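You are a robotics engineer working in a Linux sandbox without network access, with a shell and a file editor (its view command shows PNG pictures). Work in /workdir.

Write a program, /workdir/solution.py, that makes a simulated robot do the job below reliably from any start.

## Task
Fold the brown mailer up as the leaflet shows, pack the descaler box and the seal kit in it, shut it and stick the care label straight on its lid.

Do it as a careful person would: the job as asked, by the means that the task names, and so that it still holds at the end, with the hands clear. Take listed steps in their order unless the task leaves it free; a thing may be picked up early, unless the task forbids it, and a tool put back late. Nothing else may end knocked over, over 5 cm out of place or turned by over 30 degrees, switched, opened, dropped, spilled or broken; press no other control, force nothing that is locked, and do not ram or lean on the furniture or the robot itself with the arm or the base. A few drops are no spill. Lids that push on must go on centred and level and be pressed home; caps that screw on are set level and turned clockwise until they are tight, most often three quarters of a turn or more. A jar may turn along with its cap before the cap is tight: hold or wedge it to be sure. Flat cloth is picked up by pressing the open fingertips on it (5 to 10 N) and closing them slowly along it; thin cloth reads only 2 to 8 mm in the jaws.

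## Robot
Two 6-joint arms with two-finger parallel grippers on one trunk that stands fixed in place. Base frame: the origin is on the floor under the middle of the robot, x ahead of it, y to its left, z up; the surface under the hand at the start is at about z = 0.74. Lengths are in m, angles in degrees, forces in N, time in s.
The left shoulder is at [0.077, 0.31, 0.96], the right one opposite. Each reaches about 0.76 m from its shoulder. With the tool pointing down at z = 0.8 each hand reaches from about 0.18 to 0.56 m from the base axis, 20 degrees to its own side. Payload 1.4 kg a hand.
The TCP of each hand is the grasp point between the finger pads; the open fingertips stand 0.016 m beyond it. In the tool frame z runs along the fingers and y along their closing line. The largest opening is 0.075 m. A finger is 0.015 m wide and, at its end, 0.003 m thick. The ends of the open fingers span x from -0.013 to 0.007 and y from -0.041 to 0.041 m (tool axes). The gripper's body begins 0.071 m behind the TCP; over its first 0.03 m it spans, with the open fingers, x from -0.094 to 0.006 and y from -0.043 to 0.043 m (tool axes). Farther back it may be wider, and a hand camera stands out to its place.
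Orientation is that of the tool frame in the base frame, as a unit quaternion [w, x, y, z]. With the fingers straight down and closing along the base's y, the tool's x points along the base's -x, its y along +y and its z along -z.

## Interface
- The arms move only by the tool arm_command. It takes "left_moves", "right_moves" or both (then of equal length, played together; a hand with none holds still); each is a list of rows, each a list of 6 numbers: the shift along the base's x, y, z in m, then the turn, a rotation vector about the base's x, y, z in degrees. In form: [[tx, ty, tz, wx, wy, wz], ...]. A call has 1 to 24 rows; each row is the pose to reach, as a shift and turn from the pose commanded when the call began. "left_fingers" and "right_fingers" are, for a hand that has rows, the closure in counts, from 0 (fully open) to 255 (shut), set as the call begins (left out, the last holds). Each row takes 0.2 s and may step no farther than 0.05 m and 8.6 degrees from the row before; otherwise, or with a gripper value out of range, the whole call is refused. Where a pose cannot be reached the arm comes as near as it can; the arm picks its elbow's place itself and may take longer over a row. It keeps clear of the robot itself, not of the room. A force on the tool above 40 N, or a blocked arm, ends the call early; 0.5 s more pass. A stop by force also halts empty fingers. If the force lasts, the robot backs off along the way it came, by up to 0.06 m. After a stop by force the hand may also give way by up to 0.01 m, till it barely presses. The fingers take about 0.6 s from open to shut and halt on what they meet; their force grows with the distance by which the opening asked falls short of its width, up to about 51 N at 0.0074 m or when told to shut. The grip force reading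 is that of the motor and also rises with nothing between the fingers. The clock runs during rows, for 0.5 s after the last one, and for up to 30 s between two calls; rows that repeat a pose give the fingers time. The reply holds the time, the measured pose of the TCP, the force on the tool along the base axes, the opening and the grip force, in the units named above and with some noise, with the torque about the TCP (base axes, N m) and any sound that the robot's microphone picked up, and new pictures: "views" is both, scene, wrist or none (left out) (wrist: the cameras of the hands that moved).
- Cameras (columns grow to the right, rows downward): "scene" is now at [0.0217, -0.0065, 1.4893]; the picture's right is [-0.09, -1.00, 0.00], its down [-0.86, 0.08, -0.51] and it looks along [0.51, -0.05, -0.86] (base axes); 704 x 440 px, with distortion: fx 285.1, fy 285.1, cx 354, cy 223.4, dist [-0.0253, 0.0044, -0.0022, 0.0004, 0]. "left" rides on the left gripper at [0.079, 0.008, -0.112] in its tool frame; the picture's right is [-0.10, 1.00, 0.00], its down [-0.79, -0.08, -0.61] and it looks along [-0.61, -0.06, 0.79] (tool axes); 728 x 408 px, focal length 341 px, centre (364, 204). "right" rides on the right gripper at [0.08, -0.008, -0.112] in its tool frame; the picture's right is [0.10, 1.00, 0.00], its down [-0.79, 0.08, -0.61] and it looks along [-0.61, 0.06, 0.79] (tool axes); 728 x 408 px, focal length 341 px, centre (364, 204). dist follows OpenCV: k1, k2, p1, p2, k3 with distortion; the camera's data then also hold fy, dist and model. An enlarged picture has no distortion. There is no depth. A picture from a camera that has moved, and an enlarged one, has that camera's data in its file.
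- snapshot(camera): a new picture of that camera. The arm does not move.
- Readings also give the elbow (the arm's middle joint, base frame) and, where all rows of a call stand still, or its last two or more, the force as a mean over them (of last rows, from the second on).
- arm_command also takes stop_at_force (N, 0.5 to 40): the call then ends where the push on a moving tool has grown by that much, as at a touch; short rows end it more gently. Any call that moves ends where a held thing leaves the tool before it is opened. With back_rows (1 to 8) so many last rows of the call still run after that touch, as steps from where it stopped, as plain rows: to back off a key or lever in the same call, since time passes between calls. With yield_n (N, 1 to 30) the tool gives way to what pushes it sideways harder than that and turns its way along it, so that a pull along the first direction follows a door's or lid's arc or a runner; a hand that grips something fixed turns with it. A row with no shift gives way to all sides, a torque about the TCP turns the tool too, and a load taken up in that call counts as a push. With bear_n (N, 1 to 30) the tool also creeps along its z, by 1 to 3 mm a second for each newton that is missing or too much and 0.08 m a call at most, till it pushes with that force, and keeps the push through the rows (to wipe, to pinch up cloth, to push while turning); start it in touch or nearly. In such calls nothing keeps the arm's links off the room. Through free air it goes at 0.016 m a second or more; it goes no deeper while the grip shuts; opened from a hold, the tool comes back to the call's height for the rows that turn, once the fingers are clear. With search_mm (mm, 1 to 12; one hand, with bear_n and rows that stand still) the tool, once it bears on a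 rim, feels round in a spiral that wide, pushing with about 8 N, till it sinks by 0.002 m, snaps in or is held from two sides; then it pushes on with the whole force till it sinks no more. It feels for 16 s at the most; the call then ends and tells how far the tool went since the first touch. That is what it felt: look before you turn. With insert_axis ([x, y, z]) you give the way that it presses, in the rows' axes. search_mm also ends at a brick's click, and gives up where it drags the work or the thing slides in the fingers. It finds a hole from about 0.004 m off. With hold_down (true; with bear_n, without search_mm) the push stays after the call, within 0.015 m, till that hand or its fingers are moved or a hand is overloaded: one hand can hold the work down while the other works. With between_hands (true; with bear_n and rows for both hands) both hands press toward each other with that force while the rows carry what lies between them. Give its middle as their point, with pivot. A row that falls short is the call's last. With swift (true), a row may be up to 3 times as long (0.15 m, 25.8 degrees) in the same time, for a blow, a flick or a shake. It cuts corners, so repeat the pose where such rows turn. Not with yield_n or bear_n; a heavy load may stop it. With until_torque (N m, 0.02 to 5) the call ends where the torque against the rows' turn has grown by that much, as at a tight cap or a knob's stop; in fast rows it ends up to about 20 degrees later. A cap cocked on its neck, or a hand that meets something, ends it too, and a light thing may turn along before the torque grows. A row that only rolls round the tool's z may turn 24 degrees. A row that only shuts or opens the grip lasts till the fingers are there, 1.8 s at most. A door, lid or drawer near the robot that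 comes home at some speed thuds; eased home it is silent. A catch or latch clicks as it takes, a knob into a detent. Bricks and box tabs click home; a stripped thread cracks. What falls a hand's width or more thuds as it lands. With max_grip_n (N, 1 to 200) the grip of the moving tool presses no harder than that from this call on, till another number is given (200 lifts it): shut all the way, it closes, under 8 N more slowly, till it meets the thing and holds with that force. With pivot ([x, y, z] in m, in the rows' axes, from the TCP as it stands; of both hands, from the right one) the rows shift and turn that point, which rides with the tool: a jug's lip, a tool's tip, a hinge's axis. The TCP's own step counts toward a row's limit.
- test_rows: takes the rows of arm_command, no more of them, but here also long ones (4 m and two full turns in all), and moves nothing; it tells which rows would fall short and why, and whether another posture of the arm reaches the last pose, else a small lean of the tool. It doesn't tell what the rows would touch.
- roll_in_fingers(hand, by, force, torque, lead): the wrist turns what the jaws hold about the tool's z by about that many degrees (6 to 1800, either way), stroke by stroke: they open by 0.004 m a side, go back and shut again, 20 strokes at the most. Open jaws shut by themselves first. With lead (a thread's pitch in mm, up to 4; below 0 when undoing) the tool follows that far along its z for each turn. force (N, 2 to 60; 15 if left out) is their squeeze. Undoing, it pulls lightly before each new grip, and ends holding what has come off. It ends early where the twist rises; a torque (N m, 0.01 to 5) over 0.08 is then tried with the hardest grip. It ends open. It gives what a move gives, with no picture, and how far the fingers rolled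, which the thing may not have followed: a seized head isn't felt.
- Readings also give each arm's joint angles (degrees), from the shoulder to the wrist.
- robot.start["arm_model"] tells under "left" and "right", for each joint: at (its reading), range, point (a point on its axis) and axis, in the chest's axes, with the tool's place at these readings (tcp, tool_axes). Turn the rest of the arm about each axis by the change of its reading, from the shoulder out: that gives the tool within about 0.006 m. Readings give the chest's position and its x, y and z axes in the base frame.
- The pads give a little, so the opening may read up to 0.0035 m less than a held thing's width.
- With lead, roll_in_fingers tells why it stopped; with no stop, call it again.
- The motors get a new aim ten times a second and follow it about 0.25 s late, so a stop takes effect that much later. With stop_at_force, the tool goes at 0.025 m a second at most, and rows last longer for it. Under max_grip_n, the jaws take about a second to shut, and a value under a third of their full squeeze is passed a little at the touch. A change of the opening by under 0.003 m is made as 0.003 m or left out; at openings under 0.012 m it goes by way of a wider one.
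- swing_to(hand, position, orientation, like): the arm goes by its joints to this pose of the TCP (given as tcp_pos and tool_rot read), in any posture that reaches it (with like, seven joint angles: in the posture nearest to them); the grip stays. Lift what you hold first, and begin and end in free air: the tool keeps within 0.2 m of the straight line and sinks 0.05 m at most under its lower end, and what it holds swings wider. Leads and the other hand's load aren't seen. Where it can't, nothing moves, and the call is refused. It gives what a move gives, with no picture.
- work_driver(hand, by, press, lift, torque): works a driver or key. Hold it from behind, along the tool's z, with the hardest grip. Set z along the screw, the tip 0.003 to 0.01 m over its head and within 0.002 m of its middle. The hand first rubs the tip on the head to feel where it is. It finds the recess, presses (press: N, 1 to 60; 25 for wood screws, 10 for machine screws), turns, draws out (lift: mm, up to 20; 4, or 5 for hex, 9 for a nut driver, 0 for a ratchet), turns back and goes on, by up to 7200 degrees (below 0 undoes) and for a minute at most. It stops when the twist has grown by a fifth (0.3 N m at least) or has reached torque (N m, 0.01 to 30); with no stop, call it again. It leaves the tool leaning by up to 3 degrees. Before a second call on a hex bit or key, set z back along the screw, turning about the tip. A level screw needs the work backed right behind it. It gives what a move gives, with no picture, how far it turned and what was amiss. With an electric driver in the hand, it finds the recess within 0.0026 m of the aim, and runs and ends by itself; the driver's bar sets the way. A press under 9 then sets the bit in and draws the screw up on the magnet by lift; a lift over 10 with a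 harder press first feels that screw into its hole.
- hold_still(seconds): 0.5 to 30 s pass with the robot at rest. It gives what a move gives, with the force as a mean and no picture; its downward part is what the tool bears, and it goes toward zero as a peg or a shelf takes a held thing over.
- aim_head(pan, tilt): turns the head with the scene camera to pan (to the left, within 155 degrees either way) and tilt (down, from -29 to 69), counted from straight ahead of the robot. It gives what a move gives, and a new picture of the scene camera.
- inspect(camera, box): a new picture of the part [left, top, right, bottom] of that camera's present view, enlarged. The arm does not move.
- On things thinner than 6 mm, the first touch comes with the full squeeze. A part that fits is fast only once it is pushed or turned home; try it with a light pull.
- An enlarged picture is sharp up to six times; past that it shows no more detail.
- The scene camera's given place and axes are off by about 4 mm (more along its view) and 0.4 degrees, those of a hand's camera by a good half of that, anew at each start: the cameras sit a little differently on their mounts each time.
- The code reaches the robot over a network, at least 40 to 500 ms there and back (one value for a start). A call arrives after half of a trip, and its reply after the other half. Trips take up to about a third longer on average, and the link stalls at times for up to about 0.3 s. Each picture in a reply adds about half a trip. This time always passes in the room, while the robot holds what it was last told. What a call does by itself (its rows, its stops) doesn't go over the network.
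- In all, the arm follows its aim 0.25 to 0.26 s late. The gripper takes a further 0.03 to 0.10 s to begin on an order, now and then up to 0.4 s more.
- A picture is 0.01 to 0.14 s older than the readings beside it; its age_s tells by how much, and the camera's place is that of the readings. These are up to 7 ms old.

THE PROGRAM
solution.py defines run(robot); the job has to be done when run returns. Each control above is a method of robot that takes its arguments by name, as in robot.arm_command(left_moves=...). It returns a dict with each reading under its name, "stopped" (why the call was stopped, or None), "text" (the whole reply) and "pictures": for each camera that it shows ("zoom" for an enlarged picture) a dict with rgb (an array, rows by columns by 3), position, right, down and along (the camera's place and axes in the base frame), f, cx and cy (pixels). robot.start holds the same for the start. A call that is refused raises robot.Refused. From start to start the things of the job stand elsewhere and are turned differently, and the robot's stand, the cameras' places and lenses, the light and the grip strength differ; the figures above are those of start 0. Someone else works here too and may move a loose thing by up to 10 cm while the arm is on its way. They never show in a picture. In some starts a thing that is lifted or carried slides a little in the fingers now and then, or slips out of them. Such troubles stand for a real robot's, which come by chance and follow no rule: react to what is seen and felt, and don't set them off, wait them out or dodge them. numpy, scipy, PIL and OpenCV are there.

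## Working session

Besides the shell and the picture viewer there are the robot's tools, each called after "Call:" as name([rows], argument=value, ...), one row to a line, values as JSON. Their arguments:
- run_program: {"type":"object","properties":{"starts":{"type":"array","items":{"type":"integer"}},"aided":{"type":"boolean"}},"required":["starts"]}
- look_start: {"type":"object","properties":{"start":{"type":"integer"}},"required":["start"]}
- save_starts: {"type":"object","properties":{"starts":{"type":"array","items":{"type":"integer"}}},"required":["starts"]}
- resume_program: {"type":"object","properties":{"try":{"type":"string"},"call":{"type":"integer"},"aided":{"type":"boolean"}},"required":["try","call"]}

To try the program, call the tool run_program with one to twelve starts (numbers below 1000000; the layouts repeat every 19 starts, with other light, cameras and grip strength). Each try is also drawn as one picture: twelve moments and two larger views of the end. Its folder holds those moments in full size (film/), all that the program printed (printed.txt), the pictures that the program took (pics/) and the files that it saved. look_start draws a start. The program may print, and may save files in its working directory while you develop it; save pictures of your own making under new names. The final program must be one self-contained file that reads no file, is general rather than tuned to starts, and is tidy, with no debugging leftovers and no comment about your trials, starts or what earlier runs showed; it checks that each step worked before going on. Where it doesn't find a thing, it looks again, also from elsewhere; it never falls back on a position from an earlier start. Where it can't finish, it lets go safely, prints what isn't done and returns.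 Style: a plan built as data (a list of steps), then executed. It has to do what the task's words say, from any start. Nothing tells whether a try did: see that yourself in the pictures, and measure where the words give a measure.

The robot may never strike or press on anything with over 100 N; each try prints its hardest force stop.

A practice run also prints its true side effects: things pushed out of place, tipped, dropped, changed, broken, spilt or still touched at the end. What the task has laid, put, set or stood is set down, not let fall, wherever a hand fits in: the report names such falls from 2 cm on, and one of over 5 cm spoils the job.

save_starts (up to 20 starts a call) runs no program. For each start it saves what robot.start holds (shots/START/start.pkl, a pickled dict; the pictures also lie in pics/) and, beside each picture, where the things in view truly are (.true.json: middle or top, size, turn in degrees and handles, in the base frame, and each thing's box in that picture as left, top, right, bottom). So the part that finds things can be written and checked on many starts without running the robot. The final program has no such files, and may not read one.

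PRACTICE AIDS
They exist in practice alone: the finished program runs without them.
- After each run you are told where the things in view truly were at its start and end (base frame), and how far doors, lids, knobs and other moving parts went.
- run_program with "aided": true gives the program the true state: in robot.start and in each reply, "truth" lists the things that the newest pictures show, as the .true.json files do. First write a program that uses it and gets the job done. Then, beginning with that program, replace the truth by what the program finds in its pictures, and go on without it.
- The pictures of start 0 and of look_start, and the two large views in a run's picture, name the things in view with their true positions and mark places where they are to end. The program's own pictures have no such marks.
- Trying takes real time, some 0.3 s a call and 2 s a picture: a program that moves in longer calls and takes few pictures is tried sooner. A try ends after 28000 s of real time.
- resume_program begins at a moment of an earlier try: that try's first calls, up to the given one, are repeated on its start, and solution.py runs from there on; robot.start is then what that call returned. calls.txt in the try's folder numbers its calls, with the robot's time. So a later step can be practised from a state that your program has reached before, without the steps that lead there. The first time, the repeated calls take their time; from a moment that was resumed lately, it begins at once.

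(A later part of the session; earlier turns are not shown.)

```bash
cd /workdir; cat src/e_moves.py
```

```text
# ---------------------------------------------------------------- hand movements, in the mailer's frame

LID_HINGE, LID_DEPTH, WING_HINGE = vec(0, 46, 58.5), 90.2, vec(72.8, 46, 58.5)


def resting(yaw=0):
    """Beside the mailer, clear of it however it is folded."""
    return Way((190, -20, 115), aim(yaw, 22))


def against(point, normal, tool, force):
    """The closed fingers lying against a face of the card and pushing along its normal."""
    return Way(point - normal * ((BLADE @ tool.T @ normal).max() + HALF_CARD), tool, force * normal)


def look_up(table, value):
    """Interpolates the rows of a table by its first column."""
    keys, *columns = vec(*table).T
    return [np.interp(value, keys, column) for column in columns]


# Fingers that sink in by more than a hold's "give" have slipped off their place.
Hold = namedtuple("Hold", "at lean tilt force give", defaults=(np.inf,))
ON_FLOOR = Hold((45, 15, 3), 0, 30, 24)
BEFORE_LID = Hold((35, -12, 3), -25, 40, 24)
ON_OUTER_WALL = Hold((126, 0, 3), 0, 30, 24)
IN_TRAY = Hold((20, -17, 3), -22, 20, 15)
ON_WALL_TOP = Hold((78.7, -12, 60.5), -20, 30, 10, 2.5)


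def hold_down(side, hold):
    (u, v, z), tool = hold.at, aim(0, hold.tilt, hold.lean)
    descent = [Way((u, v, height), tool) for height in (95, z + 8, z + 5, z + 2, z, z)]
    return [move(side, [Way((140, -20, 110), tool), *descent, Way(hold.at, tool, -hold.force * Z)], 0)]


def let_go(side, hold):
    return [move(side, [hold.at[2] + 1, 95, Way((140, -20, 110), aim(0, hold.tilt, hold.lean)), resting()])]


class Flap(namedtuple("Flap", "hinge outward length yaw lean")):
    """A flap that lies on the table and is raised by its free edge."""

    def way(self, out, up, tilt=3, push_out=0, push_up=0, jaws=0):
        along_u, along_v, _ = self.outward
        tool = aim(self.yaw, tilt * along_u + self.lean * abs(along_v), tilt * along_v - self.lean * abs(along_u))
        return Way(self.hinge + out * self.outward + up * Z, tool, push_out * self.outward + push_up * Z,
                   (0, np.sign(tool[:, 1] @ self.outward) * jaws / 2))

    def pad(self, beyond, up, push_in=0, push_up=0):
        """The outer pad of the open hand, this far beyond the free edge."""
        return self.way(self.length + beyond, up, 3, -push_in, push_up, OPEN)

    def pad_on_arc(self, angle, push=4.5, beyond=0):
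        return self.pad(self.length * (cos(angle) - 1) + beyond, self.length * sin(angle),
                        push * cos(angle), -push * sin(angle) / 2)

    def pry(self, side):
        """Bends the flap up with a pad on its edge, in three ever deeper bites, so that it stays off the table.

        The fingertip creeps up to the edge, for it rides up off the table when it slides fast.
        """
        pad, arc = self.pad, self.pad_on_arc
        landing = [pad(7, 2.5), pad(7, 0, 0, -3)]
        bite = move(side, [pad(7, 0, 0, -1.5), pad(0, 0, 4.5, -1.5)], step=.45)
        rise = [arc(angle) for angle in (0, 2, 4, 6, 8, 11, 14, 18, 22, 26, 30, 35, 40, 45)]
        return [move(side, [pad(12, 80), pad(10, 15)], OPEN),
                move(side, [pad(8, 8)] + landing, step=5),
                bite,
                move(side, [arc(0), arc(2.5), arc(2.5), pad(1, 2.5)] + landing, step=2),
                bite,
                move(side, rise[:10], step=8),
                move(side, [arc(20, 2), arc(14, 1), arc(8, 0, 1), arc(5, 0, 5)] + landing, step=3),
                bite,
                move(side, rise, step=8, wait=2),
                move(side, [arc(36, 1.5), arc(28, 1), arc(20, 0), arc(12, 0, 2), arc(8, 0, 10)], step=3),
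                move(side, [80])]

    def slip_under(self, side, z=4, depth=2, push=1):
        """Brings the closed fingers under the free edge."""
        return [move(side, [self.way(self.length + 10, 80, 14)], 0),
                move(side, [self.way(self.length + 10, z + 8, 14)]),
                move(side, [self.way(self.length + 8, z, 16), self.way(self.length - depth, z, 22, -push)], step=4)]

    def behind(self, angle, tilt=22, push_in=0, push=.7, depth=9):
        """The closed fingers behind the flap when it stands at this angle."""
        slope = max(angle, 100 - tilt)
        height = HALF_CARD + self.length * sin(angle) - depth * sin(slope) - 2 * cos(slope) * (angle > 90)
        return self.way(self.length * cos(angle) - depth * cos(slope) + 2.5 * sin(slope), max(1, height), tilt,
                        -push * sin(angle) - push_in * cos(angle), push * cos(angle) - push_in * sin(angle))


SIDE_FLAP = Flap(vec(141, -15, 0), X, 58.6, 0, 0)
FRONT_FLAP = Flap(vec(50, -46, 0), -Y, 57.8, 90, 0)
WING_FLAP = Flap(vec(72.8, 158, 0), X, 49.7, 0, 15)


def pry_side(side):
    return SIDE_FLAP.pry(side) + [move(side, [resting()])]


def pry_wing(side):
    return WING_FLAP.pry(side) + [move(side, [resting()])]


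def pry_front(side):
    return [move(side, [resting(90)])] + FRONT_FLAP.pry(side) + [move(side, [resting(90), resting()])]


def lift_overhanging_front(side):
    """Where the front wall stands out over the table's edge, the fingers get under it at once."""
    rise, fall = ([FRONT_FLAP.behind(angle, push_in=push) for angle in angles]
                  for angles, push in ((range(10, 51, 8), 3.5), (range(42, 17, -8), .5)))
    return ([move(side, [resting(90), Way((120, -110, 100), aim(90, 0, -22))])] + FRONT_FLAP.slip_under(side, -7, 2, 3)
            + [move(side, rise + fall, step=6), move(side, [FRONT_FLAP.way(75, 12, 22), 90, resting(90), resting()])])


def behind_lid(angle, radius, tilt=50, push=0, u=58, lean=0):
    """The closed fingers behind the lid, which stands in line with the back wall at this angle."""
    normal = vec(0, -sin(angle), cos(angle))
    on_lid = vec(u, 46 + radius * cos(angle), HALF_CARD + radius * sin(angle))
    return Way(on_lid - normal * (6 * sin(angle) + 2 * abs(cos(angle)) + HALF_CARD), aim(0, tilt, lean), push * normal)


def bearing_lid(angle, push=0):
    return behind_lid(angle, 105, push=push, u=62, lean=np.interp(angle, (15, 55), (-10, 0)))


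def raising_lid(angle, push=.4):
    way = behind_lid(angle, np.interp(angle, (20, 70, 90, 120), (110, 105, 85, 50)),
                     np.interp(angle, (10, 40, 130, 150), (54, 50, 50, 45)), push,
                     np.interp(angle, (10, 45, 80), (75, 70, 58)), np.interp(angle, (20, 60), (-18, 0)))
    return way._replace(force=way.force + np.interp(angle, (30, 70), (-1.5, 0)) * X)


def raise_lid(side):
    """Gets under the lid by way of its wing, raises it with the back wall and lets it down again."""
    wedge = [Way((u, 156, z), aim(0, tilt, -18), -push * X) for u, z, tilt, push in ((98, 5, 46, 0), (88, 4, 52, 1), (77, 4, 54, 1.5))]
    return WING_FLAP.slip_under(side) + [
        move(side, [WING_FLAP.behind(angle, angle + 6, 1, .4) for angle in (20, 26, 32)], step=8),
        move(side, wedge, step=5),
        move(side, [raising_lid(angle) for angle in (5, 10, 15, 20, 30, 40)], step=8),
        move(side, [raising_lid(angle) for angle in (50, 60, 70, 80, 85)], step=12),
        move(side, [bearing_lid(angle) for angle in range(75, 14, -10)], step=12)]


def crease_back_wall(side):
    """Folds the back wall far over, so that it springs back to upright."""
    return [move(side, [bearing_lid(angle, .2) for angle in range(25, 76, 10)]
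                 + [raising_lid(angle) for angle in range(80, 131, 10)], step=12),
            move(side, [raising_lid(140, 1), raising_lid(150, 2), raising_lid(158, 3), raising_lid(165, 4)], step=10, wait=40),
            move(side, [behind_lid(angle, 48) for angle in range(150, 74, -10)], step=8),
            move(side, [Way((150, 75, 70), aim(0, 45)), Way((190, 60, 100), aim(0, 35)), resting()])]


def straighten_wing(side):
    """Bends the pried wing back, out of the way of the side wall."""
    def pinch(angle, out=41, up=115):
        lid = turn(X, np.interp(angle, (-45, 10), (4, 0))) @ turn(Z, -angle)
        return Way(vec(72.8, 46, HALF_CARD) + lid @ (out, 0, up), lid @ aim(90, 17))

    return [move(side, [Way((170, -10, 170), aim(45, 22)), pinch(27, 55, 160)], 44),
            move(side, [pinch(27)]),
            move(side, [pinch(27)], 0, wait=3),
            move(side, [pinch(angle) for angle in np.linspace(27, -38, 9)], wait=15),
            move(side, [pinch(angle) for angle in np.linspace(-38, -8, 4)]),
            move(side, [pinch(-8)], 44, wait=2),
            move(side, [pinch(-8, 55, 165), Way((180, -10, 160), aim(60, 22)), resting()])]


def crease_front_wall(side):
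    behind = FRONT_FLAP.behind
    return [move(side, [resting(90), Way((120, -110, 100), aim(90, 0, -22))])] + FRONT_FLAP.slip_under(side) + [
        move(side, [behind(angle, push_in=2) for angle in range(16, 65, 8)], step=8),
        move(side, [behind(angle) for angle in range(72, 137, 8)], step=8),
        move(side, [behind(144, push=1.5), behind(152, push=2.5), behind(160, push=3.5), behind(165, push=4)], step=8, wait=40),
        move(side, [behind(angle, push=0) for angle in range(150, 69, -10)] + [90], step=8),
        move(side, [resting(90), resting()])]


def behind_ear(end, angle, postures, radius=32, push=.45):
    """The fingers behind an ear of the back (end 1) or front (-1) wall; postures: angle, height, yaw, tilt, lean."""
    height, *posture = look_up(postures, angle)
    on_ear = vec(78.4 + radius * cos(angle), end * (46 - radius * sin(angle)), height)
    return against(on_ear, vec(-sin(angle), -end * cos(angle), 0), aim(*posture), push)


def fold_back_ear(side):
    """Sweeps the ear in low down, where it does not jam, then higher up and far over."""
    low = (0, 7, 0, 40, 5), (34, 8, 0, 40, -5), (68, 9, 0, 45, -25), (100, 9, 0, 48, -28)
    high = ((34, 22, 0, 42, -12), (60, 22, 0, 46, -24), (90, 19, 10, 48, -30), (100, 18, 45, 45, -30),
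            (112, 17, 80, 35, -28), (130, 15, 90, 5, -26), (165, 11, 90, 0, -28))
    back = (90, 6, 90, 5, -12), (120, 7, 90, 0, -20), (150, 10, 90, 0, -26)
    return [move(side, [Way(at, aim(0, 40, 5)) for at in ((160, 75, 90), (128, 74, 28))], 0),
            move(side, [Way((112, 72, 8), aim(0, 40, 5))]),
            move(side, [behind_ear(1, angle, low) for angle in np.linspace(-12, 104, 13)], wait=8),
            move(side, [behind_ear(1, angle, low, push=0) for angle in range(90, 29, -15)]),
            move(side, [behind_ear(1, angle, high) for angle in range(30, 151, 10)]),
            move(side, [behind_ear(1, angle, high, push=.9) for angle in (158, 167)], wait=20),
            move(side, [behind_ear(1, angle, back, push=0) for angle in range(150, 104, -15)] + [Way((95, -4, 8), aim(90, 5, -10))]),
            move(side, [Way((110, -10, 40), aim(90, 5, -10)), Way((130, -15, 90), aim(90, 10, -5)), resting(90), resting()])]


def fold_front_ear(side):
    sweep = ((-10, 7, -55, 7, -10), (10, 8, -55, 7, -14), (30, 9, -48, 7, -20), (50, 10, -45, 9, -25),
             (90, 10, -45, 21, -26), (130, 8, -45, 35, -14), (150, 6, -42, 40, -6), (170, 6, -35, 35, 4))
    back = [(angle, 5, *posture) for angle, _, *posture in sweep]
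    first, last = aim(-55, 7, -10), aim(-45, 21, -26)
    return [move(side, [Way((160, -70, 100), aim(-30, 10, -5)), Way((125, -80, 90), first)], 0),
            move(side, [Way((113, -76, 8), first)]),
            move(side, [behind_ear(-1, angle, sweep, 36) for angle in range(-20, 151, 10)]),
            move(side, [behind_ear(-1, angle, sweep, 36, 1) for angle in (160, 170)], wait=15),
            move(side, [behind_ear(-1, angle, back, 36, 0) for angle in range(160, 89, -14)] + [Way((100, -15, 8), last)]),
            move(side, [Way((125, -15, 90), last), resting()])]


def right_back_wall(side):
    """Nudges the back wall upright again."""
    return [move(side, [Way((190, 90, 110), aim(0, 40)), behind_lid(48, 100, u=150)], 0),
            move(side, [behind_lid(48, 100, u=62)]),
            move(side, [behind_lid(angle, 100, push=.1, u=62) for angle in (55, 65, 75, 84, 89)], step=10),
            move(side, [behind_lid(65, 100, u=62), Way((165, 95, 110), aim(0, 45)), Way((190, 70, 110), aim(0, 35)), resting()])]


def behind_inner_wall(outer, inner, radius, tilt, lean=0, jaws=0, push=.2, v=-4):
    """The outer finger behind the inner wall, given the slopes of the outer and the inner wall."""
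    middle, normal = (outer + inner) / 2, vec(-sin(inner), 0, cos(inner))
    top = vec(80.6 + 58.1 * cos(outer) + 2.5 * cos(middle), v, HALF_CARD + 58.1 * sin(outer) + 2.5 * sin(middle))
    return Way(top + radius * vec(cos(inner), 0, sin(inner)) - normal * (2.5 if inner < 150 else 1),
               aim(0, tilt, lean), push * normal, (0, jaws / 2))


def roll_side_wall(side):
    """Raises the side flap against the ears and turns its inner wall over them."""
    def under_edge(outer, inner, tilt):
        slope, way = max(inner, 100 - tilt), behind_inner_wall(outer, inner, 58, tilt, -20, v=-15)
        return way._replace(at=way.at - 10 * vec(cos(slope), 0, sin(slope)), force=way.force - .5 * X)

    rise = (32, 47, 44, -20), (42, 47, 42, -20), (52, 47, 38, -20), (62, 47, 30, -22), (72, 47, 22, -27), (82, 45, 14, -30), (88, 45, 8, -32)
    return SIDE_FLAP._replace(lean=20).slip_under(side) + [
        move(side, [under_edge(*each) for each in ((2, 16, 26), (6, 25, 32), (11, 33, 38), (17, 42, 44), (24, 49, 46))], step=8),
        move(side, [behind_inner_wall(outer, outer + 22, *rest) for outer, *rest in rise], step=10),
        move(side, [behind_inner_wall(88, 110, 45, 5, -32, 48)], 48),
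        move(side, [behind_inner_wall(90, inner, 44, 0, -32, 48, .45) for inner in range(130, 211, 20)], step=10)] + squeeze_side_wall(side)


def around_side_wall(z, push=0, jaws=0):
    return Way((83 if jaws else 78.1, -4, z), aim(0, 0, -32), -push * Z, (0, -jaws / 2))


def squeeze_side_wall(side):
    return [move(side, [around_side_wall(27, jaws=32)], 32),
            move(side, [around_side_wall(20, jaws=24), around_side_wall(15, jaws=24)], 24),
            move(side, [around_side_wall(18)], 0, wait=3, grip=200)]


def drag_side_wall(side, grip):
    """Drags the squeezed double wall down, so that its tab clicks into the floor."""
    push = 1.6 * grip
    return [move(side, [around_side_wall(18)], 0, wait=4, grip=grip),
            move(side, [around_side_wall(17, push / 2), around_side_wall(15, push), around_side_wall(12, push)], step=2, wait=2),
            move(side, [around_side_wall(14)])]


def leave_side_wall(side):
    return [move(side, [around_side_wall(14)], 26, wait=1, grip=200),
            move(side, [100, Way((170, -25, 110), aim(0, 15, -20)), resting()])]


def start_wing(side):
    """Turns the wing past the side wall's end with the lid leant back, since it may catch there."""
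    def pinch(angle, lid=0, back=0):
        wing = turn(X, lid) @ turn(Z, -angle)
        tool = wing @ aim(90, 32)
        return Way(WING_HINGE + wing @ (38, 0, 55) - back * tool @ Z, tool)

    return [move(side, [Way((180, -10, 160), aim(60, 25)), pinch(-4, back=55)], 36),
            move(side, [pinch(-4)]),
            move(side, [pinch(-4)], 0, wait=3),
            move(side, [pinch(angle, np.interp(angle, (0, 25, 60), (-13, -14, -4))) for angle in np.linspace(4, 115, 9)], step=10, wait=4),
            move(side, [pinch(85, -2), pinch(55)], step=10),
            move(side, [pinch(55)], 24, wait=2),
            move(side, [pinch(55, back=50), Way((170, -10, 130), aim(60, 30)), resting(45)])]


def fold_wing(side):
    postures = ((20, 35, 28, 0, 52, 8), (50, 31, 28, 0, 50, 2), (90, 31, 30, 0, 47, -10),
                (120, 33, 34, -3, 45, -16), (150, 35, 38, -7, 42, -22), (175, 36, 40, -11, 40, -25))

    def behind(angle, push=.4):
        radius, height, lid, tilt, lean = look_up(postures, angle)
        wing = turn(X, lid * (push > 0)) @ turn(Z, -angle)
        return against(WING_HINGE + wing @ (radius, 0, height), wing @ -Y, aim(90, tilt, lean), push)

    return [move(side, [Way((160, 40, 105), aim(90, 48, 5))], 0),
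            move(side, [behind(angle) for angle in range(16, 173, 13)], wait=12),
            move(side, [behind(angle, 0) for angle in (150, 130, 110, 95)] + [Way((100, 0, 100), aim(90, 45, -10))]),
            move(side, [Way((170, -15, 120), aim(90, 30)), resting()])]


def on_tuck_flap(lid, tuck, radius, u):
    """A point of the tuck flap and the flap's turn from upright, given the angles of its and the lid's creases."""
    flap = turn(X, lid + tuck)
    return LID_HINGE + u * X + turn(X, lid) @ Z * LID_DEPTH + flap @ Z * radius, flap


def crease_tuck_flap(side):
    def pinch(lid, tuck, radius=33):
        point, flap = on_tuck_flap(lid, tuck, radius, 20)
        return Way(point, flap @ aim(90, 25))

    return [move(side, [Way((170, -10, 200), aim(60, 22)), Way((90, 40, 235), aim(90, 25)), pinch(0, 0, 75)], 44),
            move(side, [pinch(0, 0)]),
            move(side, [pinch(0, 0)], 0, wait=3),
            move(side, [pinch(-15 * share, 90 * share) for share in np.linspace(0, 1, 9)], wait=8),
            move(side, [pinch(-5, 45)]),
            move(side, [pinch(-5, 45)], 30, wait=2),
            move(side, [pinch(-5, 45, 75), Way((170, -20, 200), aim(90, 22)), resting(90), resting()])]


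CAP_JAWS = 42


def shut_lid(side):
    """The half open hand caps the tuck flap: the front finger steers it in, the rear one drives the lid down."""
    def cap(lid, tuck):
        point, flap = on_tuck_flap(lid, tuck, 35, 25)
        point, normal, leans = point + flap @ Y, turn(X, lid) @ Y, np.linspace(-35, 5, 81)
        rear_tips = point + CAP_JAWS * turn(X, -leans) @ Y
        lean = leans[np.abs((rear_tips - LID_HINGE) @ normal - 1).argmin()] if lid > 25 else 3
        return Way(point, turn(X, -lean) @ aim(90, 25),
                   -.6 * flap @ Y - .5 * normal * (lid > 25), (6, CAP_JAWS / 2))

    caps = [cap(*each) for each in ((0, 20), (2, 40), (5, 60), (8, 80), (10, 95), (14, 106), (22, 110), (32, 111),
                                    (42, 112), (50, 112), (56, 112), (60, 112), (64, 112))]
    return [move(side, [resting(90), Way((170, -20, 200), aim(90, 22)), caps[0]._replace(at=caps[0].at + (0, -10, 40), force=0 * Z)], CAP_JAWS),
            move(side, caps[:6]),
            move(side, caps[6:9]),
            move(side, caps[9:], step=6),
            move(side, [on_lid(66, -20, 1.5), on_lid(70, -10, 1.5), on_lid(75, -2, 1.5)], step=6)]


def on_lid(lid, lean, push):
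    """The rear finger of the half open hand on the lid."""
    return Way(LID_HINGE + turn(X, lid) @ (25, 1, 53), turn(X, -lean) @ aim(90, 25), -push * turn(X, lid) @ Y, (6, -CAP_JAWS / 2))


def press_lid(side, push):
    return [move(side, [on_lid(82, 2, 2), on_lid(88, 2, 2), on_lid(90, 2, 2), on_lid(90, 3, push)], step=6, wait=3)]


def leave_lid(side):
    return [move(side, [on_lid(90, 3, 0), on_lid(70, 3, 0), 110], step=5), move(side, [resting(90), resting()])]


def over_goods(z, lean=-33):
    return Way((0, -3, z), aim(0, 0, lean))


def take_goods(side, bottom, lean):
    """In a frame on the goods whose v runs along them."""
    return [move(side, [over_goods(45, lean)], 66),
            move(side, [over_goods(bottom + 9, lean)], step=8),
            move(side, [over_goods(bottom + 9, lean)], 0, wait=5, grip=15),
            move(side, [over_goods(30, lean), over_goods(100, lean)])]


def set_goods_down(side, bottom, lean):
    return [move(side, [over_goods(100, lean), over_goods(30, lean)]),
            move(side, [over_goods(bottom + 9, lean)], step=8),
            move(side, [over_goods(bottom + 9, lean)], 56, wait=2),
            move(side, [over_goods(100, lean)], grip=200)]


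def over_tray(u, v, z, push=0):
    return Way((u, v, z), aim(0, 0, -33), -push * Z)


def bring_goods(side, u):
    return [move(side, [over_tray(170, -30, 100), over_tray(u, -25, 100)])]


def put_goods(side, u):
    """Sets the goods down against the back wall, which leaves the tuck flap room before them."""
    return [move(side, [over_tray(u, 3, 80)]),
            move(side, [over_tray(u, 3, 19), over_tray(u, 8, 18), over_tray(u, 7, 11, 1)], step=8),
            move(side, [over_tray(u, 7, 11)], 52, wait=2),
            move(side, [over_tray(u, 5, 30), over_tray(u, -15, 100), over_tray(170, -30, 110), resting()], grip=200)]


def nudge_goods(side):
    """Reaches across the tray and draws the goods there away from the side wall."""
    def at(u, v, z):
        return Way((u, v, z), aim(0, 18, -33))

    return [move(side, [at(170, -30, 110), at(-66, -20, 100), at(-70, -2, 70)], 0),
            move(side, [at(-71, -2, 13), at(-59, -2, 13), at(-66, -2, 14)], step=8),
            move(side, [at(-68, -2, 70), at(-66, -20, 100), at(170, -30, 110), resting()])]


def carrying(start, goal, lean=-18):
    """Both hands take the tray between them and slide it to another place; in its frame at the start."""
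    shift, turning = start.into(goal.origin), wrap(goal.yaw - start.yaw)

    def at(side, share, u, z, push=0):
        turned = turn(Z, side * turning * share)
        return Way(share * shift * (side, 1, 0) + turned @ (u, -10, z), turn(Z, side * turning * share / 2) @ aim(0, 26, lean),
                   -push * turned @ X)

    stages = ([(0, 115, 90), (0, 95, 28)], [(0, 83, 28), (0, 83, 28, 4)], [(share, 83, 28, 4) for share in np.linspace(0, 1, 9)],
              [(1, 86, 28), (1, 100, 30), (1, 120, 95)])
    return [Move({side: [at(side, *each) for each in stage] for side in HAND}, 0, step)
            for stage, step in zip(stages, (25, 5, 15, 15))]


LABEL_ON_LID = vec(20, 0, 60)


class LabelGrip(namedtuple("LabelGrip", "swing slope")):
    """The right hand comes at the label's front edge sloping down, and swung to the left."""

    def way(self, at, v, z, jaws=0):
        """Places the tip of the lower finger."""
        return Way(at + vec(0, v, z), turn(X, -self.slope) @ turn(Z, self.swing) @ aim(-90, 0, -90), touch=(0, -jaws / 2))

    def approach(self, at):
        return [move(RIGHT, [self.way(at, -15, 65), self.way(at, -35, 25)], 26)]

    def peel(self, at):
        """The lower finger bends the label up from straight below, for shutting on a level label would wedge it.

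        The jaws shut by stages, so that this finger never rises past the label's level and tips its glue onto the feeder.
        """
        rise = sin(self.slope) / cos(self.slope)
        grip = vec(-10, (3 - abs(self.swing) / 35) * rise - 1.4)
        low = grip - 3.25 * vec(sin(self.slope), cos(self.slope))
        below = vec(low[0], -3.5 - (LABEL.width / 2 + low[0]) * rise)
        moves = [move(RIGHT, [self.way(at, *below - (24, -5), 26)], grip=200),
                 move(RIGHT, [self.way(at, *below, 26), self.way(at, *low, 26)], step=4)]
        for jaws in (19.5, 13, 6.5):
            moves += [move(RIGHT, [self.way(at, *grip, jaws)], jaws), move(RIGHT, [self.way(at, *low, jaws)])]
        return moves + [move(RIGHT, [self.way(at, *grip)] * 3 + [self.way(at, -11, 11), self.way(at, -13, 21), self.way(at, -15, 65)], 0, step=5)]

    def lay(self, at):
        """The left hand pins the label to the lid while the gluey right finger is drawn out from under it."""
        def pin(u, z, push=0):
            return Way((u - at[0], at[1] + 9, at[2] + z), aim(90, 35, 10), -push * Z)

        way = self._replace(slope=max(self.slope, 35)).way
        return [Move({RIGHT: [way(at, -15, 70)], LEFT: [pin(120, 70)]}, 0),
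                move(RIGHT, [way(at, -4, 18)], step=10),
                move(RIGHT, [way(at, -10, 2)], step=3, wait=2),
                move(LEFT, [pin(22, 30), pin(22, 8)]),
                move(LEFT, [pin(22, 1), pin(22, 1, 10)], step=4),
                move(RIGHT, [way(at, -7, 8)], 12, wait=2),
                move(RIGHT, [way(at, -33, 8)], step=3),
                move(RIGHT, [way(at, -36, 40), way(at, -15, 70)], step=8),
                move(LEFT, [pin(22, 2), pin(22, 30), pin(150, 70)])]


def press_label(side, at):
    """Dabs the label all over, from its middle outward."""
    spots = sorted(grid([-32, -11, 11, 32], [-17, 0, 17], [0]), key=lambda spot: abs(spot[0]))
    dabs = [Way((at + spot) * (side, 1, 1) + z * Z, aim(0, 15, -15), -push * Z)
            for spot in spots for z, push in ((6, 0), (.5, 4), (.5, 4), (6, 0))]
    return [move(side, [Way((100, 0, 120), aim(0, 15, -15)), dabs[0]._replace(at=dabs[0].at + 25 * Z)], 0),
            move(side, dabs, step=12), move(side, [110, resting()])]


SHOVE = 38


def shove_board(tilt, height):
    """Both fingers of the open left hand push the board along -u, in a frame on its edge."""
    stages = [(-10, 90)], [(-10, 10)], [(-8, height), (SHOVE, height), (SHOVE - 6, 6)], [(SHOVE - 10, 110)]
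    return [move(LEFT, [Way((u, 0, z), aim(90, tilt), touch=(6, 0)) for u, z in stage], OPEN, step=step)
            for stage, step in zip(stages, (25, 25, 4, 25))]


def pin_down(side, at, lean, force):
    return [move(side, [Way(at + z * Z, aim(0, 10, lean), -push * Z) for z, push in stage], 0)
            for stage in ([(90, 0)], [(9, 0), (2.5, 0), (2.5, force)], [(3, 0), (110, 0)])]
```

```bash
cd /workdir; cat src/c_motion.py src/z_dev.py; cat tools/lg.py
```

```text
# ---------------------------------------------------------------- motion

# A waypoint puts a point of the fingertips (touch, from their middle) at a place and pushes with a force.
# Waypoints are written for the right hand, and mirrored for the left. A plain number is a straight rise.
Way = namedtuple("Way", "at tool force touch", defaults=((0, 0, 0), (0, 0)))
Move = namedtuple("Move", "ways jaws step wait grip", defaults=(None, 25, 0, None))
Rows = namedtuple("Rows", "tcp tool force point")
POINTING_DOWN = np.diag([-1., 1, -1])
OPEN, FULL_PUSH = 75, 8


def aim(yaw=0, tilt=0, lean=0):
    """The tool pointing down, its camera yawed from the front to its own side, its top tilted outward
    and leant toward the lid."""
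    return turn(Y, tilt) @ turn(X, -lean) @ turn(Z, 90 + yaw) @ POINTING_DOWN


def move(side, ways, jaws=None, **options):
    return Move({side: ways}, jaws, **options)


def for_hand(way, side):
    """A waypoint's place, tool, force and point of the tool, for one of the hands."""
    mirror = vec(side, 1, 1)
    return (mirror * way.at, mirror[:, None] * way.tool * (1, side, 1), mirror * way.force,
            FINGERTIP + (way.touch[0], side * way.touch[1], 0))


def interpolate(state, ways, side, step, swivel=6):
    """Rows that lead from a state (TCP, tool, force) through the waypoints."""
    tcp, tool, force = state
    rows = []
    for way in ways:
        if isinstance(way, Way):
            at, to_tool, to_force, point = for_hand(way, side)
        else:
            point = FINGERTIP
            at, to_tool, to_force = (tcp + tool @ point) * (1, 1, 0) + way * Z, tool, np.zeros(3)
        start, swing = tcp + tool @ point, to_rotvec(to_tool @ tool.T)
        spans = (np.linalg.norm(at - start) / step, np.linalg.norm(swing) / swivel, np.linalg.norm(to_force - force) / 2.5)
        count = max(1, int(np.ceil(max(spans) - 1e-6)))
        share = np.arange(1, count + 1)[:, None] / count
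        tools = from_rotvec(share * swing) @ tool
        rows.append((start + share * (at - start) - tools @ point, tools, force + share * (to_force - force),
                     np.tile(point, (count, 1))))
        tcp, tool, force = (values[-1] for values in rows[-1][:3])
    return Rows(*map(np.concatenate, zip(*rows)))


def in_steps(start, poses):
    """The poses, with others put between wherever a step is longer than the robot takes."""
    steps = []
    for tcp, tool in poses:
        shift, swing = tcp - start[0], to_rotvec(tool @ start[1].T)
        count = int(max(np.linalg.norm(shift) / 49, np.linalg.norm(swing) / 8.5)) + 1
        steps += [(start[0] + shift * k / count, from_rotvec(swing * k / count) @ start[1]) for k in range(1, count + 1)]
        start = tcp, tool
    return steps


class Rig:
    """Drives both arms to true poses, allowing for their errors, friction and softness."""

    def __init__(self, robot):
        self.robot, self.reply = robot, robot.start
        self.arms = {side: Arm(side, robot.start) for side in HAND}
        self.commanded = {side: self.reading(side) for side in HAND}
        self.joints = {side: self.read_joints(side) for side in HAND}
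        self.drift = {side: np.zeros(6) for side in HAND}
        self.force = {side: np.zeros(3) for side in HAND}
        self.misses = {side: [np.zeros(6)] * 3 for side in HAND}
        self.clicks = 0

    def call(self, name, **arguments):
        try:
            reply = getattr(self.robot, name)(**arguments)
        except self.robot.Refused as refusal:
            raise Trouble(f"{name} was refused: {refusal}")
        if "left_tcp_pos" in reply:
            self.reply = reply
        self.clicks += len(re.findall(r"heard:.*click", reply.get("text", "")))
        return reply

    def reading(self, side):
        w, x, y, z = self.reply[f"{HAND[side]}_tool_rot"]
        return np.array(self.reply[f"{HAND[side]}_tcp_pos"]) * 1000 - TABLE_TOP, Rotation.from_quat([x, y, z, w]).as_matrix()

    def read_joints(self, side):
        return self.arms[side].inverse(*self.reading(side))

    def opening(self, side):
        return self.reply[f"{HAND[side]}_grip_width"] * 1000

    def state(self, side, frame):
        """Where the hand was last sent, in a frame."""
        tcp, tool = self.arms[side].true_pose(self.joints[side])
        return frame.into(tcp), frame.axes.T @ tool, self.force[side] @ frame.axes

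    def hand_view(self, side):
        picture = self.call("snapshot", camera=HAND[side])["pictures"][HAND[side]]
        return View.of(picture)

    def height_over_aim(self, side):
        """How far the hand has stayed above where it was last sent."""
        arm = self.arms[side]
        return (arm.true_pose(self.read_joints(side))[0] - arm.true_pose(self.joints[side])[0])[2]

    def joints_at(self, side, rows, frame):
        joints = self.arms[side].joints_for(frame.out(rows.tcp), frame.axes @ rows.tool)
        if self.arms[side].margin(joints).min() < 0:
            raise OutOfReach(f"the {HAND[side]} hand cannot reach that far")
        return joints

    def play(self, moves, frame):
        states = {side: self.state(side, frame) for side in HAND}

        def track(side, each):
            rows = interpolate(states[side], each.ways[side], side, each.step)
            states[side] = rows.tcp[-1], rows.tool[-1], rows.force[-1]
            return self.joints_at(side, rows, frame), rows.force @ frame.axes.T, rows.point

        for each, tracks in [(each, {side: track(side, each) for side in each.ways}) for each in moves]:
            options = {} if each.grip is None else {"max_grip_n": each.grip}
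            if each.jaws is not None:
                options.update({f"{HAND[side]}_fingers": round(255 * (1 - each.jaws / OPEN)) for side in tracks})
            self.send({side: self.commands(side, *track) for side, track in tracks.items()}, each.wait, options)
            for side in tracks:
                self.note_miss(side)

    def go_and_play(self, moves, frame):
        for side, ways in moves[0].ways.items():
            self.travel(side, ways[0], frame)
        self.play(moves, frame)

    def commands(self, side, joints, forces, points):
        """Poses to command so that the soft joints come to these angles and push with these forces."""
        arm, leads = self.arms[side], []
        for row in joints:
            self.drift[side] = np.clip(self.drift[side] + (row - self.joints[side]) / .15, -1, 1)
            self.joints[side] = row
            leads.append(self.drift[side] * JOINT_FRICTION)
        aims = joints + leads - self.usual_miss(side)
        pushes = arm.give(joints, forces, points)

        def poses(share):
            return list(zip(*arm.forward(np.clip(aims + share * pushes, arm.low + .3, arm.high - .3))))

        # A hard push aims far beyond the hand, and has to be eased where it would aim into the robot's trunk.
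        hardest, share = np.linalg.norm(forces, axis=1).argmax(), 1
        push = np.linalg.norm(forces[hardest])
        while push > FULL_PUSH and share * push > 2 and self.falls_short(side, poses(1.05 * share)[hardest]):
            share -= 2 / push
        self.force[side] = share * forces[-1]
        return poses(share)

    def rows(self, side, poses):
        tcp0, tool0 = self.commanded[side]
        return {f"{HAND[side]}_moves": [[*map(float, (tcp - tcp0) / 1000), *map(float, to_rotvec(tool @ tool0.T))] for tcp, tool in poses]}

    def falls_short(self, side, pose):
        return "would fall short" in self.call("test_rows", **self.rows(side, [pose]))["text"]

    def usual_miss(self, side):
        return np.mean(self.misses[side][-40:], 0)

    def note_miss(self, side):
        """Learns by how much the joints come to rest beside their aim in free air."""
        tcp, tool, force = self.state(side, AHEAD)
        miss = self.read_joints(side) - self.joints[side]
        if (tcp + tool @ FINGERTIP)[2] > 70 and not force.any() and np.abs(miss).max() < 2.5:
            self.misses[side].append(self.usual_miss(side) + np.clip(miss, -.7, .7))

    def send(self, tracks, wait=0, options=None, patience=3):
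        tracks = {side: in_steps(self.commanded[side], poses) for side, poses in tracks.items()}
        count = max(map(len, tracks.values())) + wait
        tracks = {side: poses + poses[-1:] * (count - len(poses)) for side, poses in tracks.items()}
        done = 0
        while done < count:
            arguments, before = dict(options or {}), dict(self.commanded)
            for side, poses in tracks.items():
                arguments.update(self.rows(side, poses[done:done + 24]))
            try:
                reply = self.call("arm_command", **arguments)
            except Trouble:
                # A refused call may have been broken off on its way.
                self.call("hold_still", seconds=.5)
                self.start_from_readings("")
                raise
            self.commanded.update({side: poses[done:done + 24][-1] for side, poses in tracks.items()})
            stopped = reply["stopped"] or ""
            at_rest = [side for side in HAND if all(np.linalg.norm(tcp - before[side][0]) < 15 for tcp, _ in tracks.get(side, []))]
            if patience and ("held thing" in stopped or any(f"{HAND[side]} hand" in stopped for side in at_rest)):
                # Card that leaves the jaws or jolts a hand at rest stops both where they stand, so both are sent on afresh.
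                done += int(re.search(r"row (\d+)", stopped)[1])
                self.commanded = {side: self.reading(side) for side in HAND}
                self.send({side: [tracks[side][done - 1] if side in tracks else before[side]] for side in HAND}, 2, options, patience - 1)
            elif stopped or re.search(r"short|out of reach|would meet", reply["text"]):
                self.start_from_readings(stopped)
                raise Trouble(stopped or "a hand fell short of its path")
            else:
                done += 24

    def start_from_readings(self, stopped):
        """After a movement has gone wrong, each hand is sent to where it stands."""
        for side, hand in HAND.items():
            stands, self.joints[side] = self.reading(side), self.read_joints(side)
            self.drift[side], self.force[side] = np.zeros(6), np.zeros(3)
            if not stopped:
                self.call("swing_to", hand=hand, position=self.reply[f"{hand}_tcp_pos"], orientation=self.reply[f"{hand}_tool_rot"],
                          like=self.reply[f"{hand}_joint angles"])
            self.commanded[side] = stands

    def travel(self, side, way, frame):
        """Goes by the joints to a far pose, no lower than the lower end."""
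        arm = self.arms[side]
        rows = interpolate(self.state(side, frame), [way], side, 1000, 360)
        start, end = self.joints[side], self.joints_at(side, rows, frame)[-1]
        joints = np.linspace(start, end, int(np.abs(end - start).max() / 4) + 3)
        tcp, tool = arm.forward(joints)
        for lift in (1, .75, .5, .25, 0):
            raised = arm.inverse(tcp + lift * np.outer(np.maximum(tcp[[0, -1], 2].min() - tcp[:, 2], 0), Z), tool)
            if arm.margin(raised).min() >= 0:
                joints = raised
                break
        self.send({side: self.commands(side, joints[1:], np.zeros((len(joints) - 1, 3)), FINGERTIP)})
        self.note_miss(side)


# ---- development harness
import pickle, time, traceback, os
np.set_printoptions(precision=1, suppress=True, linewidth=200)
SHORT = lambda n: ''.join(w[0] for w in n.split()) if ' ' in n else n
DEV = dict(calls=0, looks=[], t0=time.time(), log=[], step='')
def T(rig): return {t['name']: t for t in rig.reply_any.get('truth') or []} if hasattr(rig, 'reply_any') else {}
_call = Rig.call
def call(self, name, **k):
    DEV['calls'] += 1; r = _call(self, name, **k); self.reply_any = {'truth': r.get('truth')} if name != 'test_rows' else getattr(self, 'reply_any', {})
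    extra = name != 'test_rows' and [l for l in r.get('text', '').split('\n') if re.search('heard|short|reach|meet|leant|stopped in', l)]
    if name == 'test_rows' and 'would fall short' in r['text']: print(' (eased)', end='')
    if extra: print('   !', DEV['calls'], ' / '.join(extra)[:230])
    DEV['log'].append((DEV['calls'], DEV['step'], name, {a: b for a, b in k.items() if 'moves' not in a}, {a: b for a, b in r.items() if a not in ('pictures',)}, {s: self.arms[s].true_pose(self.read_joints(s)) for s in HAND}, {s: self.arms[s].true_pose(self.joints[s]) for s in HAND}))
    for t in r.get('truth') or []:
        if 'centre' in t and not t['name'].startswith('brown mailer ') and t['name'] in ('brown mailer', 'seal kit', 'descaler box', 'care label', 'care set board', 'label feeder'):
            c = np.array(t['centre']) * 1000; o = DEV.setdefault('where', {}).get(t['name']); DEV['where'][t['name']] = c; DEV.setdefault('first', {}).setdefault(t['name'], c); DEV.setdefault('last', {})[t['name']] = t
            near = min(np.linalg.norm(self.reading(s)[0] + TABLE_TOP - c) for s in HAND)
            if o is not None and np.linalg.norm(c - o) > 8 and (t['name'] in ('care set board', 'label feeder') or near > 40) and not ('slide' in DEV['step'] and t['name'] == 'brown mailer' and name == 'arm_command' and len(k) > 3): DEV.setdefault('moved', []).append(f"#{DEV['calls']} {t['name']} {(c - o).round()} near {near:.0f} in {DEV['step']}")
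    DEV.setdefault('angles', {}).update(true_angles(T(self)))
    return r
Rig.call = call
def true_angles(t):
    a = {n: t['brown mailer ' + n] for n in PANELS if 'brown mailer ' + n in t}
    return {n: v['now'] for n, v in a.items() if 'now' in v}
_fm = find_mailer
def find_mailer(view, table, on_table, balls, frame, expected, loose, locked):
    t0 = time.time(); out = _fm(view, table, on_table, balls, frame, expected, loose, locked); t = T(DEV['job'].rig); ta = DEV.get('angles', {}); m = t.get('brown mailer')
    e = vec(*(out[0].origin[:2] - np.array(m['centre'][:2]) * 1000), wrap(out[0].yaw - m['yaw'])) if m else None
    print(f"  #{DEV['calls']} {out[0].pose} e{e} s{out[2]:.2f}", ' '.join(f"{SHORT(n)}={out[1].get(n, 0):.0f}/{ta.get(n, np.nan):.0f}" for n in PANELS if n in loose or abs(ta.get(n, out[1].get(n, 0)) - out[1].get(n, 0)) > (13 if 'inner' in n or 'top' in n else 6)))
    DEV['looks'].append(dict(call=DEV['calls'], step=DEV['step'], view=tuple(view), table=table, frame=frame.pose, expected=expected, former=dict(DEV['job'].angles), loose=loose, locked=set(locked), truth=t, out=(out[0].pose, out[1], out[2])))
    return out
_Room = Room.__init__
def room_init(self, view, table, mailer, goods, label):
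    goods = list(goods); _Room(self, view, table, mailer, goods, label)
    DEV.setdefault('rooms', []).append(dict(view=tuple(view), table=table, frame=DEV['job'].frame.pose, goods=[g.pose for g in goods], label=label and label.pose, truth=T(DEV['job'].rig)))
Room.__init__ = room_init
_wp = Room.work_place
def work_place(self, arms, stages, now):
    g, least = _wp(self, arms, stages, now); print('  goal', g.pose, self.mailer_margins(stages[0].rim, g).round(), *(self.hand_margins(arms[s], stages[0].poses[s], g).round() for s in HAND), f'{least:.2f} now {self.work_strain(arms, stages, now):.2f}'); return g, least
def spy(cls, name, show):
    f = getattr(cls, name)
    def g(self, *a):
        r = f(self, *a); print(' ', name, show(r, *a)); return r
    setattr(cls, name, g)
spy(Job, 'lies_in_tray', lambda r, n: r); spy(Job, 'peel_label', lambda r, g, l: (r, tuple(g), l.pose))
_hoa = Rig.height_over_aim
def hoa(self, side):
    r = _hoa(self, side)
    if self.state(side, AHEAD)[0][2] > 40: print(f' h{r:.1f}', end='')
    return r
Rig.height_over_aim = hoa
spy(Room, 'edge_to_shove', lambda r, *a: r and r.pose)
_rl = refind_label
def refind_label(view, frame, height, doubt):
    r = _rl(view, frame, height, doubt)
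    if doubt != .1 or height != FEEDER.height: print('  label', frame.into(r.frame.origin), round(wrap(r.frame.yaw - frame.yaw), 1), round(r.bottom), round(r.share, 2))
    return r
Room.work_place = work_place
_sight = Arm.sight
def sight(self, view, joints, faces):
    before = self.true_pose(joints)[0]; b = self.true_view(view, joints); ok = _sight(self, view, joints, faces)
    if ok: s = self.sightings[-1]; a = self.true_view(view, joints); d = lambda v: np.linalg.norm(s.place + s.axes @ v.axes.T @ (before - v.place) - before); print(f' cal {d(b):.1f}>{d(a):.1f}', end='')
    else: print(' cal X', end='')
    return ok
Arm.sight = sight
_touch = Arm.touch
def touch(self, joints):
    low = lambda: (lambda p: (p[0] + (FINGERTIP + BLADE) @ p[1].T)[:, 2].min())(self.true_pose(joints)); a = low(); _touch(self, joints); print(f' touch {a:.1f}>{low():.1f}', end='')
Arm.touch = touch
def plain(o):
    if isinstance(o, tuple) and hasattr(o, '_fields'): return ('NT', type(o).__name__, [plain(v) for v in o])
    if isinstance(o, (list, tuple)): return type(o)(plain(v) for v in o)
    if isinstance(o, dict): return {k: plain(v) for k, v in o.items()}
    if type(o).__name__ in ('Job', 'Rig', 'Arm', 'Room', 'Frame'): return ('OB', type(o).__name__, {k: plain(v) for k, v in o.__dict__.items() if k not in ('robot', 'reply')})
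    return o
def unplain(o):
    if isinstance(o, tuple) and len(o) == 3 and isinstance(o[0], str) and o[0] == 'NT': return globals()[o[1]](*map(unplain, o[2]))
    if isinstance(o, tuple) and len(o) == 3 and isinstance(o[0], str) and o[0] == 'OB': c = globals()[o[1]]; x = c.__new__(c); x.__dict__.update(unplain(o[2])); return x
    if isinstance(o, (list, tuple)): return type(o)(unplain(v) for v in o)
    if isinstance(o, dict): return {k: unplain(v) for k, v in o.items()}
    return o
def tr(job, *names):
    t = T(job.rig); return ' '.join(f"{n[:4]} {job.frame.into(np.array(t[n]['centre']) * 1000 - TABLE_TOP).round()} y{wrap(t[n]['yaw'] - job.frame.yaw):.0f} t{t[n]['tilt']}" for n in names or ('seal kit', 'descaler box', 'care label') if n in t)
def keep(job, tag, side=None, names=()):
    v = job.hand_view(side) if side else job.close_up(job.frame, job.angles); a = job.rig.arms[side or 1]
    pickle.dump(dict(view=tuple(v), truth=T(job.rig), frame=job.frame.pose, table=job.table, pose=a.true_pose(job.rig.read_joints(side or 1))), open(f'k_{tag}.pkl', 'wb'))
    print(' #', DEV['calls'], tag, tr(job, *names), 'w', round(job.rig.opening(-1), 1), round(job.rig.opening(1), 1))
def stepwise(job, moves, frame=None, tag=None, every=0):
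    frame = frame or job.frame; n = 0
    for m in moves:
        (side, ways), = m.ways.items()
        for k, w in enumerate(ways):
            job.rig.play([m._replace(ways={side: [w]}, wait=m.wait * (k == len(ways) - 1))], frame); n += 1
            if every and n % every == 0: keep(job, f'{tag}{n}'); keep(job, f'{tag}{n}h', side)
_bo = Job.back_off
def back_off(self): DEV.setdefault('retries', []).append(f"{DEV['calls']} {DEV['step']}"); _bo(self)
Job.back_off = back_off
def dump(job, tag): pickle.dump((DEV['step'], DEV['calls'], plain(job)), open(f"{tag}_{DEV['calls']}.pkl", 'wb'))
def steps(job, first, last):
    for s in PLAN[[first in s.task for s in PLAN].index(True):[last in s.task for s in PLAN].index(True) + 1]:
        DEV['step'] = s.task; print(s.task); s.action(job, *s.arguments)
def run(robot):
    first = 0
    if RESUME:
        task, DEV['calls'], job = pickle.load(open('/workdir/runs/' + RESUME, 'rb')); job = unplain(job); job.rig.robot, job.rig.reply = robot, robot.start
        first = [s.task for s in PLAN].index(FROM or task) + (not FROM)
        job.__dict__ = {**Job(robot).__dict__, **job.__dict__}; job.rig.__dict__ = {**Rig(robot).__dict__, **job.rig.__dict__}
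    else: job = Job(robot)
    DEV['job'] = job; end = 'DONE'
    try:
        if 'experiment' in globals(): experiment(job); return
        for n, step in list(enumerate(PLAN))[first:]:
            DEV['step'] = step.task; print(f'\n[{n}] {step.task}', end=''); job.attempt(step)
            pickle.dump((step.task, DEV['calls'], plain(job)), open(f"s{n:02d}_{DEV['calls']}.pkl", 'wb'))
            if UNTIL and UNTIL in step.task: break
    except Trouble as e: end = f'TROUBLE in [{n}] {DEV["step"]}: {e}' if 'experiment' not in globals() else f'TROUBLE {e}'
    except Exception: end = 'CRASH ' + traceback.format_exc()[-700:]
    finally:
        pickle.dump((DEV['step'], DEV['calls'], plain(job)), open(f"end_{DEV['calls']}.pkl", 'wb'))
        for l in DEV['looks'] + DEV.get('rooms', []): l['view'] = (cv2.imencode('.png', l['view'][0])[1],) + l['view'][1:]
        pickle.dump({k: DEV.get(k) for k in ('looks', 'rooms', 'log')}, open('dev.pkl', 'wb'))
        print('MOVED', *DEV.get('moved', []), sep='\n  ')
        L = DEV.get('last', {}); summary = ''
        if 'brown mailer' in L:
            m = L['brown mailer']; F = Frame(*np.array(m['centre'][:2]) * 1000, m['yaw'])
            summary = f'box {F.pose} ' + ' '.join(f"{n[:4]} {F.into(np.array(L[n]['centre']) * 1000 - TABLE_TOP).round()} y{wrap(L[n]['yaw'] - F.yaw):.0f} t{L[n]['tilt']}" for n in ('seal kit', 'descaler box', 'care label') if n in L)
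            summary += ' ' + ' '.join(f'{SHORT(n)}={v:.0f}' for n, v in DEV['angles'].items() if abs(v - 90) > 3.5 and abs(v) > 2)
        print('\n' + '=' * PAD + '\n', end, 'calls', DEV['calls'], 'real', round(time.time() - DEV['t0']), 'sim', job.rig.reply['t'], 'clicks', job.rig.clicks, 'retries', DEV.get('retries', []), DEV.get('say', summary))
# lg.py run[.start] from to : per-call log with the true angles that changed
exec(open('/workdir/tools/L.py').read())
D=dev(sys.argv[1]); a,b=int(sys.argv[2]),int(sys.argv[3]); said={}; SHORT=lambda n:''.join(w[0] for w in n.split()) if ' ' in n else n
looks=D['looks']; prev=None
for n,step,name,k,r,meas,goal in D['log']:
    t={x['name']:x for x in r.get('truth') or []}; ta=tang(t); ch={q:v for q,v in ta.items() if abs(v-said.get(q,0))>1.9}; said.update(ch)
    f=[Frame(*l['out'][0]) for l in looks if l['call']<=n]; m=t.get('brown mailer')
    if a<=n<=b and name=='arm_command':
        f=f[-1] if f else AHEAD; o=f'#{n}'
        for s in HAND:
            if prev is None or np.abs(goal[s][0]-prev[s][0]).max()>.01 or f'{HAND[s]}_fingers' in k:
                p=meas[s][0]+meas[s][1]@FINGERTIP; g=goal[s][0]+goal[s][1]@FINGERTIP
                o+=f" {HAND[s][0]}{f.into(p).round().astype(int)}e{((p-g)@f.axes).round().astype(int)}w{r[HAND[s]+'_grip_width']*1000:.0f}"
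        o+=' '+' '.join(f'{SHORT(q)}={v:.0f}' for q,v in ch.items())
        if m:
            key=(*m['centre'],m['yaw'],m['tilt'])
            if key!=said.get('m'): o+=f" @{np.array(m['centre'])*1000-(0,0,741)} {m['yaw']} t{m['tilt']}"; said['m']=key
        print(re.sub(' +',' ',o))
    prev=goal
```

```bash
cd /workdir; ls runs | tail -25; d=runs/122_start413; tail -30 $d/printed.txt; grep -n -i "broke" $d/calls.txt | head; sed -n 485,510p $d/calls.txt | cut -c1-400
```

```text
122_start415
122_start416
122_start417
122_start419
122_start422
122_start427
122_start437
122_start448
122_start515
123_start315
123_start408
123_start414
123_start417
123_start437
123_start515
124_start437
125_start408
125_start414
125_start417
125_start515
126_start414
126_start417
126_start515
127_start437
128_start437

[29] turn the right lid wing forward  #409 [393.1 -71.4 -89.8] e[-5.9 -4.4  0.2] s0.63 
  #412 [394.3 -71.4 -89.4] e[-4.7 -4.4  0.6] s0.62 
 h-0.2  #421 [394.9 -72.2 -89.5] e[-5.1 -4.2  0.5] s0.65 lid=-0/-0 rlw=57/55

[30] fold in the right lid wing h-0.1  #427 [394.  -72.7 -90.2] e[-6.  -4.7 -0.2] s0.57 lid=-2/-2 rlw=100/98

[31] crease the tuck flap h0.1  #437 [393.3 -63.3 -90.3] e[-5.7 -5.3 -0.3] s0.48 lid=-1/-1 tf=43/44

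[32] shut the lid  #439 [393.5 -62.6 -90.3] e[-5.5 -4.6 -0.3] s0.54 
  #442 [393.4 -63.3 -90.3] e[-5.6 -5.3 -0.3] s0.51 
 h0.3 h-1.9  #453 [395.  -61.6 -90.4] e[-4.  -2.6 -0.4] s0.98 lid=90/92 tf=115/88

[33] stick the label on the lid  #467 [405.6 -64.9 -78.9] e[-4.4 -3.9  0.1] s0.96 tf=113/88
  label [ 1.1 -3.1  0. ] 0.6 78 0.82
  label [ 84.4 146.1   0. ] -77.7 79 0.32
  peel_label (True, (0, 22), array([ 382.7, -514.9,  -55.4]))
Trying again to stick the label on the lid, as arm_command was refused: the controller broke the call off; the robot may have moved.
Trying again to stick the label on the lid, as arm_command was refused: the controller broke the call off; the robot may have moved.
MOVED
  #230 brown mailer [21. -9.  0.] near 133 in make room for folding the walls
  #350 brown mailer [ 9. 73.  1.] near 98 in make room for packing and shutting
  #428 brown mailer [-2.  8.  0.] near 106 in crease the tuck flap
  #428 seal kit [-2.  8.  0.] near 81 in crease the tuck flap
  #461 brown mailer [11. -3.  0.] near 98 in stick the label on the lid
  #461 descaler box [17. -3.  0.] near 63 in stick the label on the lid
  #479 care label [-4. -3. 60.] near 40 in stick the label on the lid

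============================================================================================================================================================================================================================================================================================================================================================================================================================================================================================================================================================================================================================================================================================================================================================================================================================================================================================================================================================================================================================================================================================================================================================================================================================================================================================================================================================================================================================================================================================================================================================================================================================================================================================================================================================================================================================================================================================================================================================================
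 TROUBLE in [33] stick the label on the lid: arm_command was refused: the controller broke the call off; the robot may have moved calls 514 real 6923 sim 1300.9 clicks 2 retries ['497 stick the label on the lid', '505 stick the label on the lid'] box [410. -62. -79.] seal [-27.   0.  11.] y91 t0 desc [34. -3. 11.] y90 t0 care [19.  5. 59.] y0 t3 llw=97 lwt=95 liw=84 rlw=98
485 1249.3 s arm_command
486 1251.6 s arm_command
487 1253.4 s arm_command
488 1253.6 s test_rows
489 1255.4 s arm_command
490 1256.7 s arm_command
491 1259.2 s arm_command
492 1261.9 s arm_command
493 1265.0 s arm_command
494 1271.0 s hold_still
495 1271.8 s swing_to
496 1272.7 s swing_to
497 1274.0 s arm_command
498 1275.8 s arm_command
499 1277.1 s arm_command
500 1279.2 s arm_command
501 1284.2 s hold_still
502 1285.1 s swing_to
503 1286.0 s swing_to
504 1287.3 s arm_command
505 1289.2 s arm_command
506 1290.4 s arm_command
507 1292.5 s arm_command
508 1294.4 s arm_command
509 1299.2 s hold_still
510 1300.1 s swing_to
```

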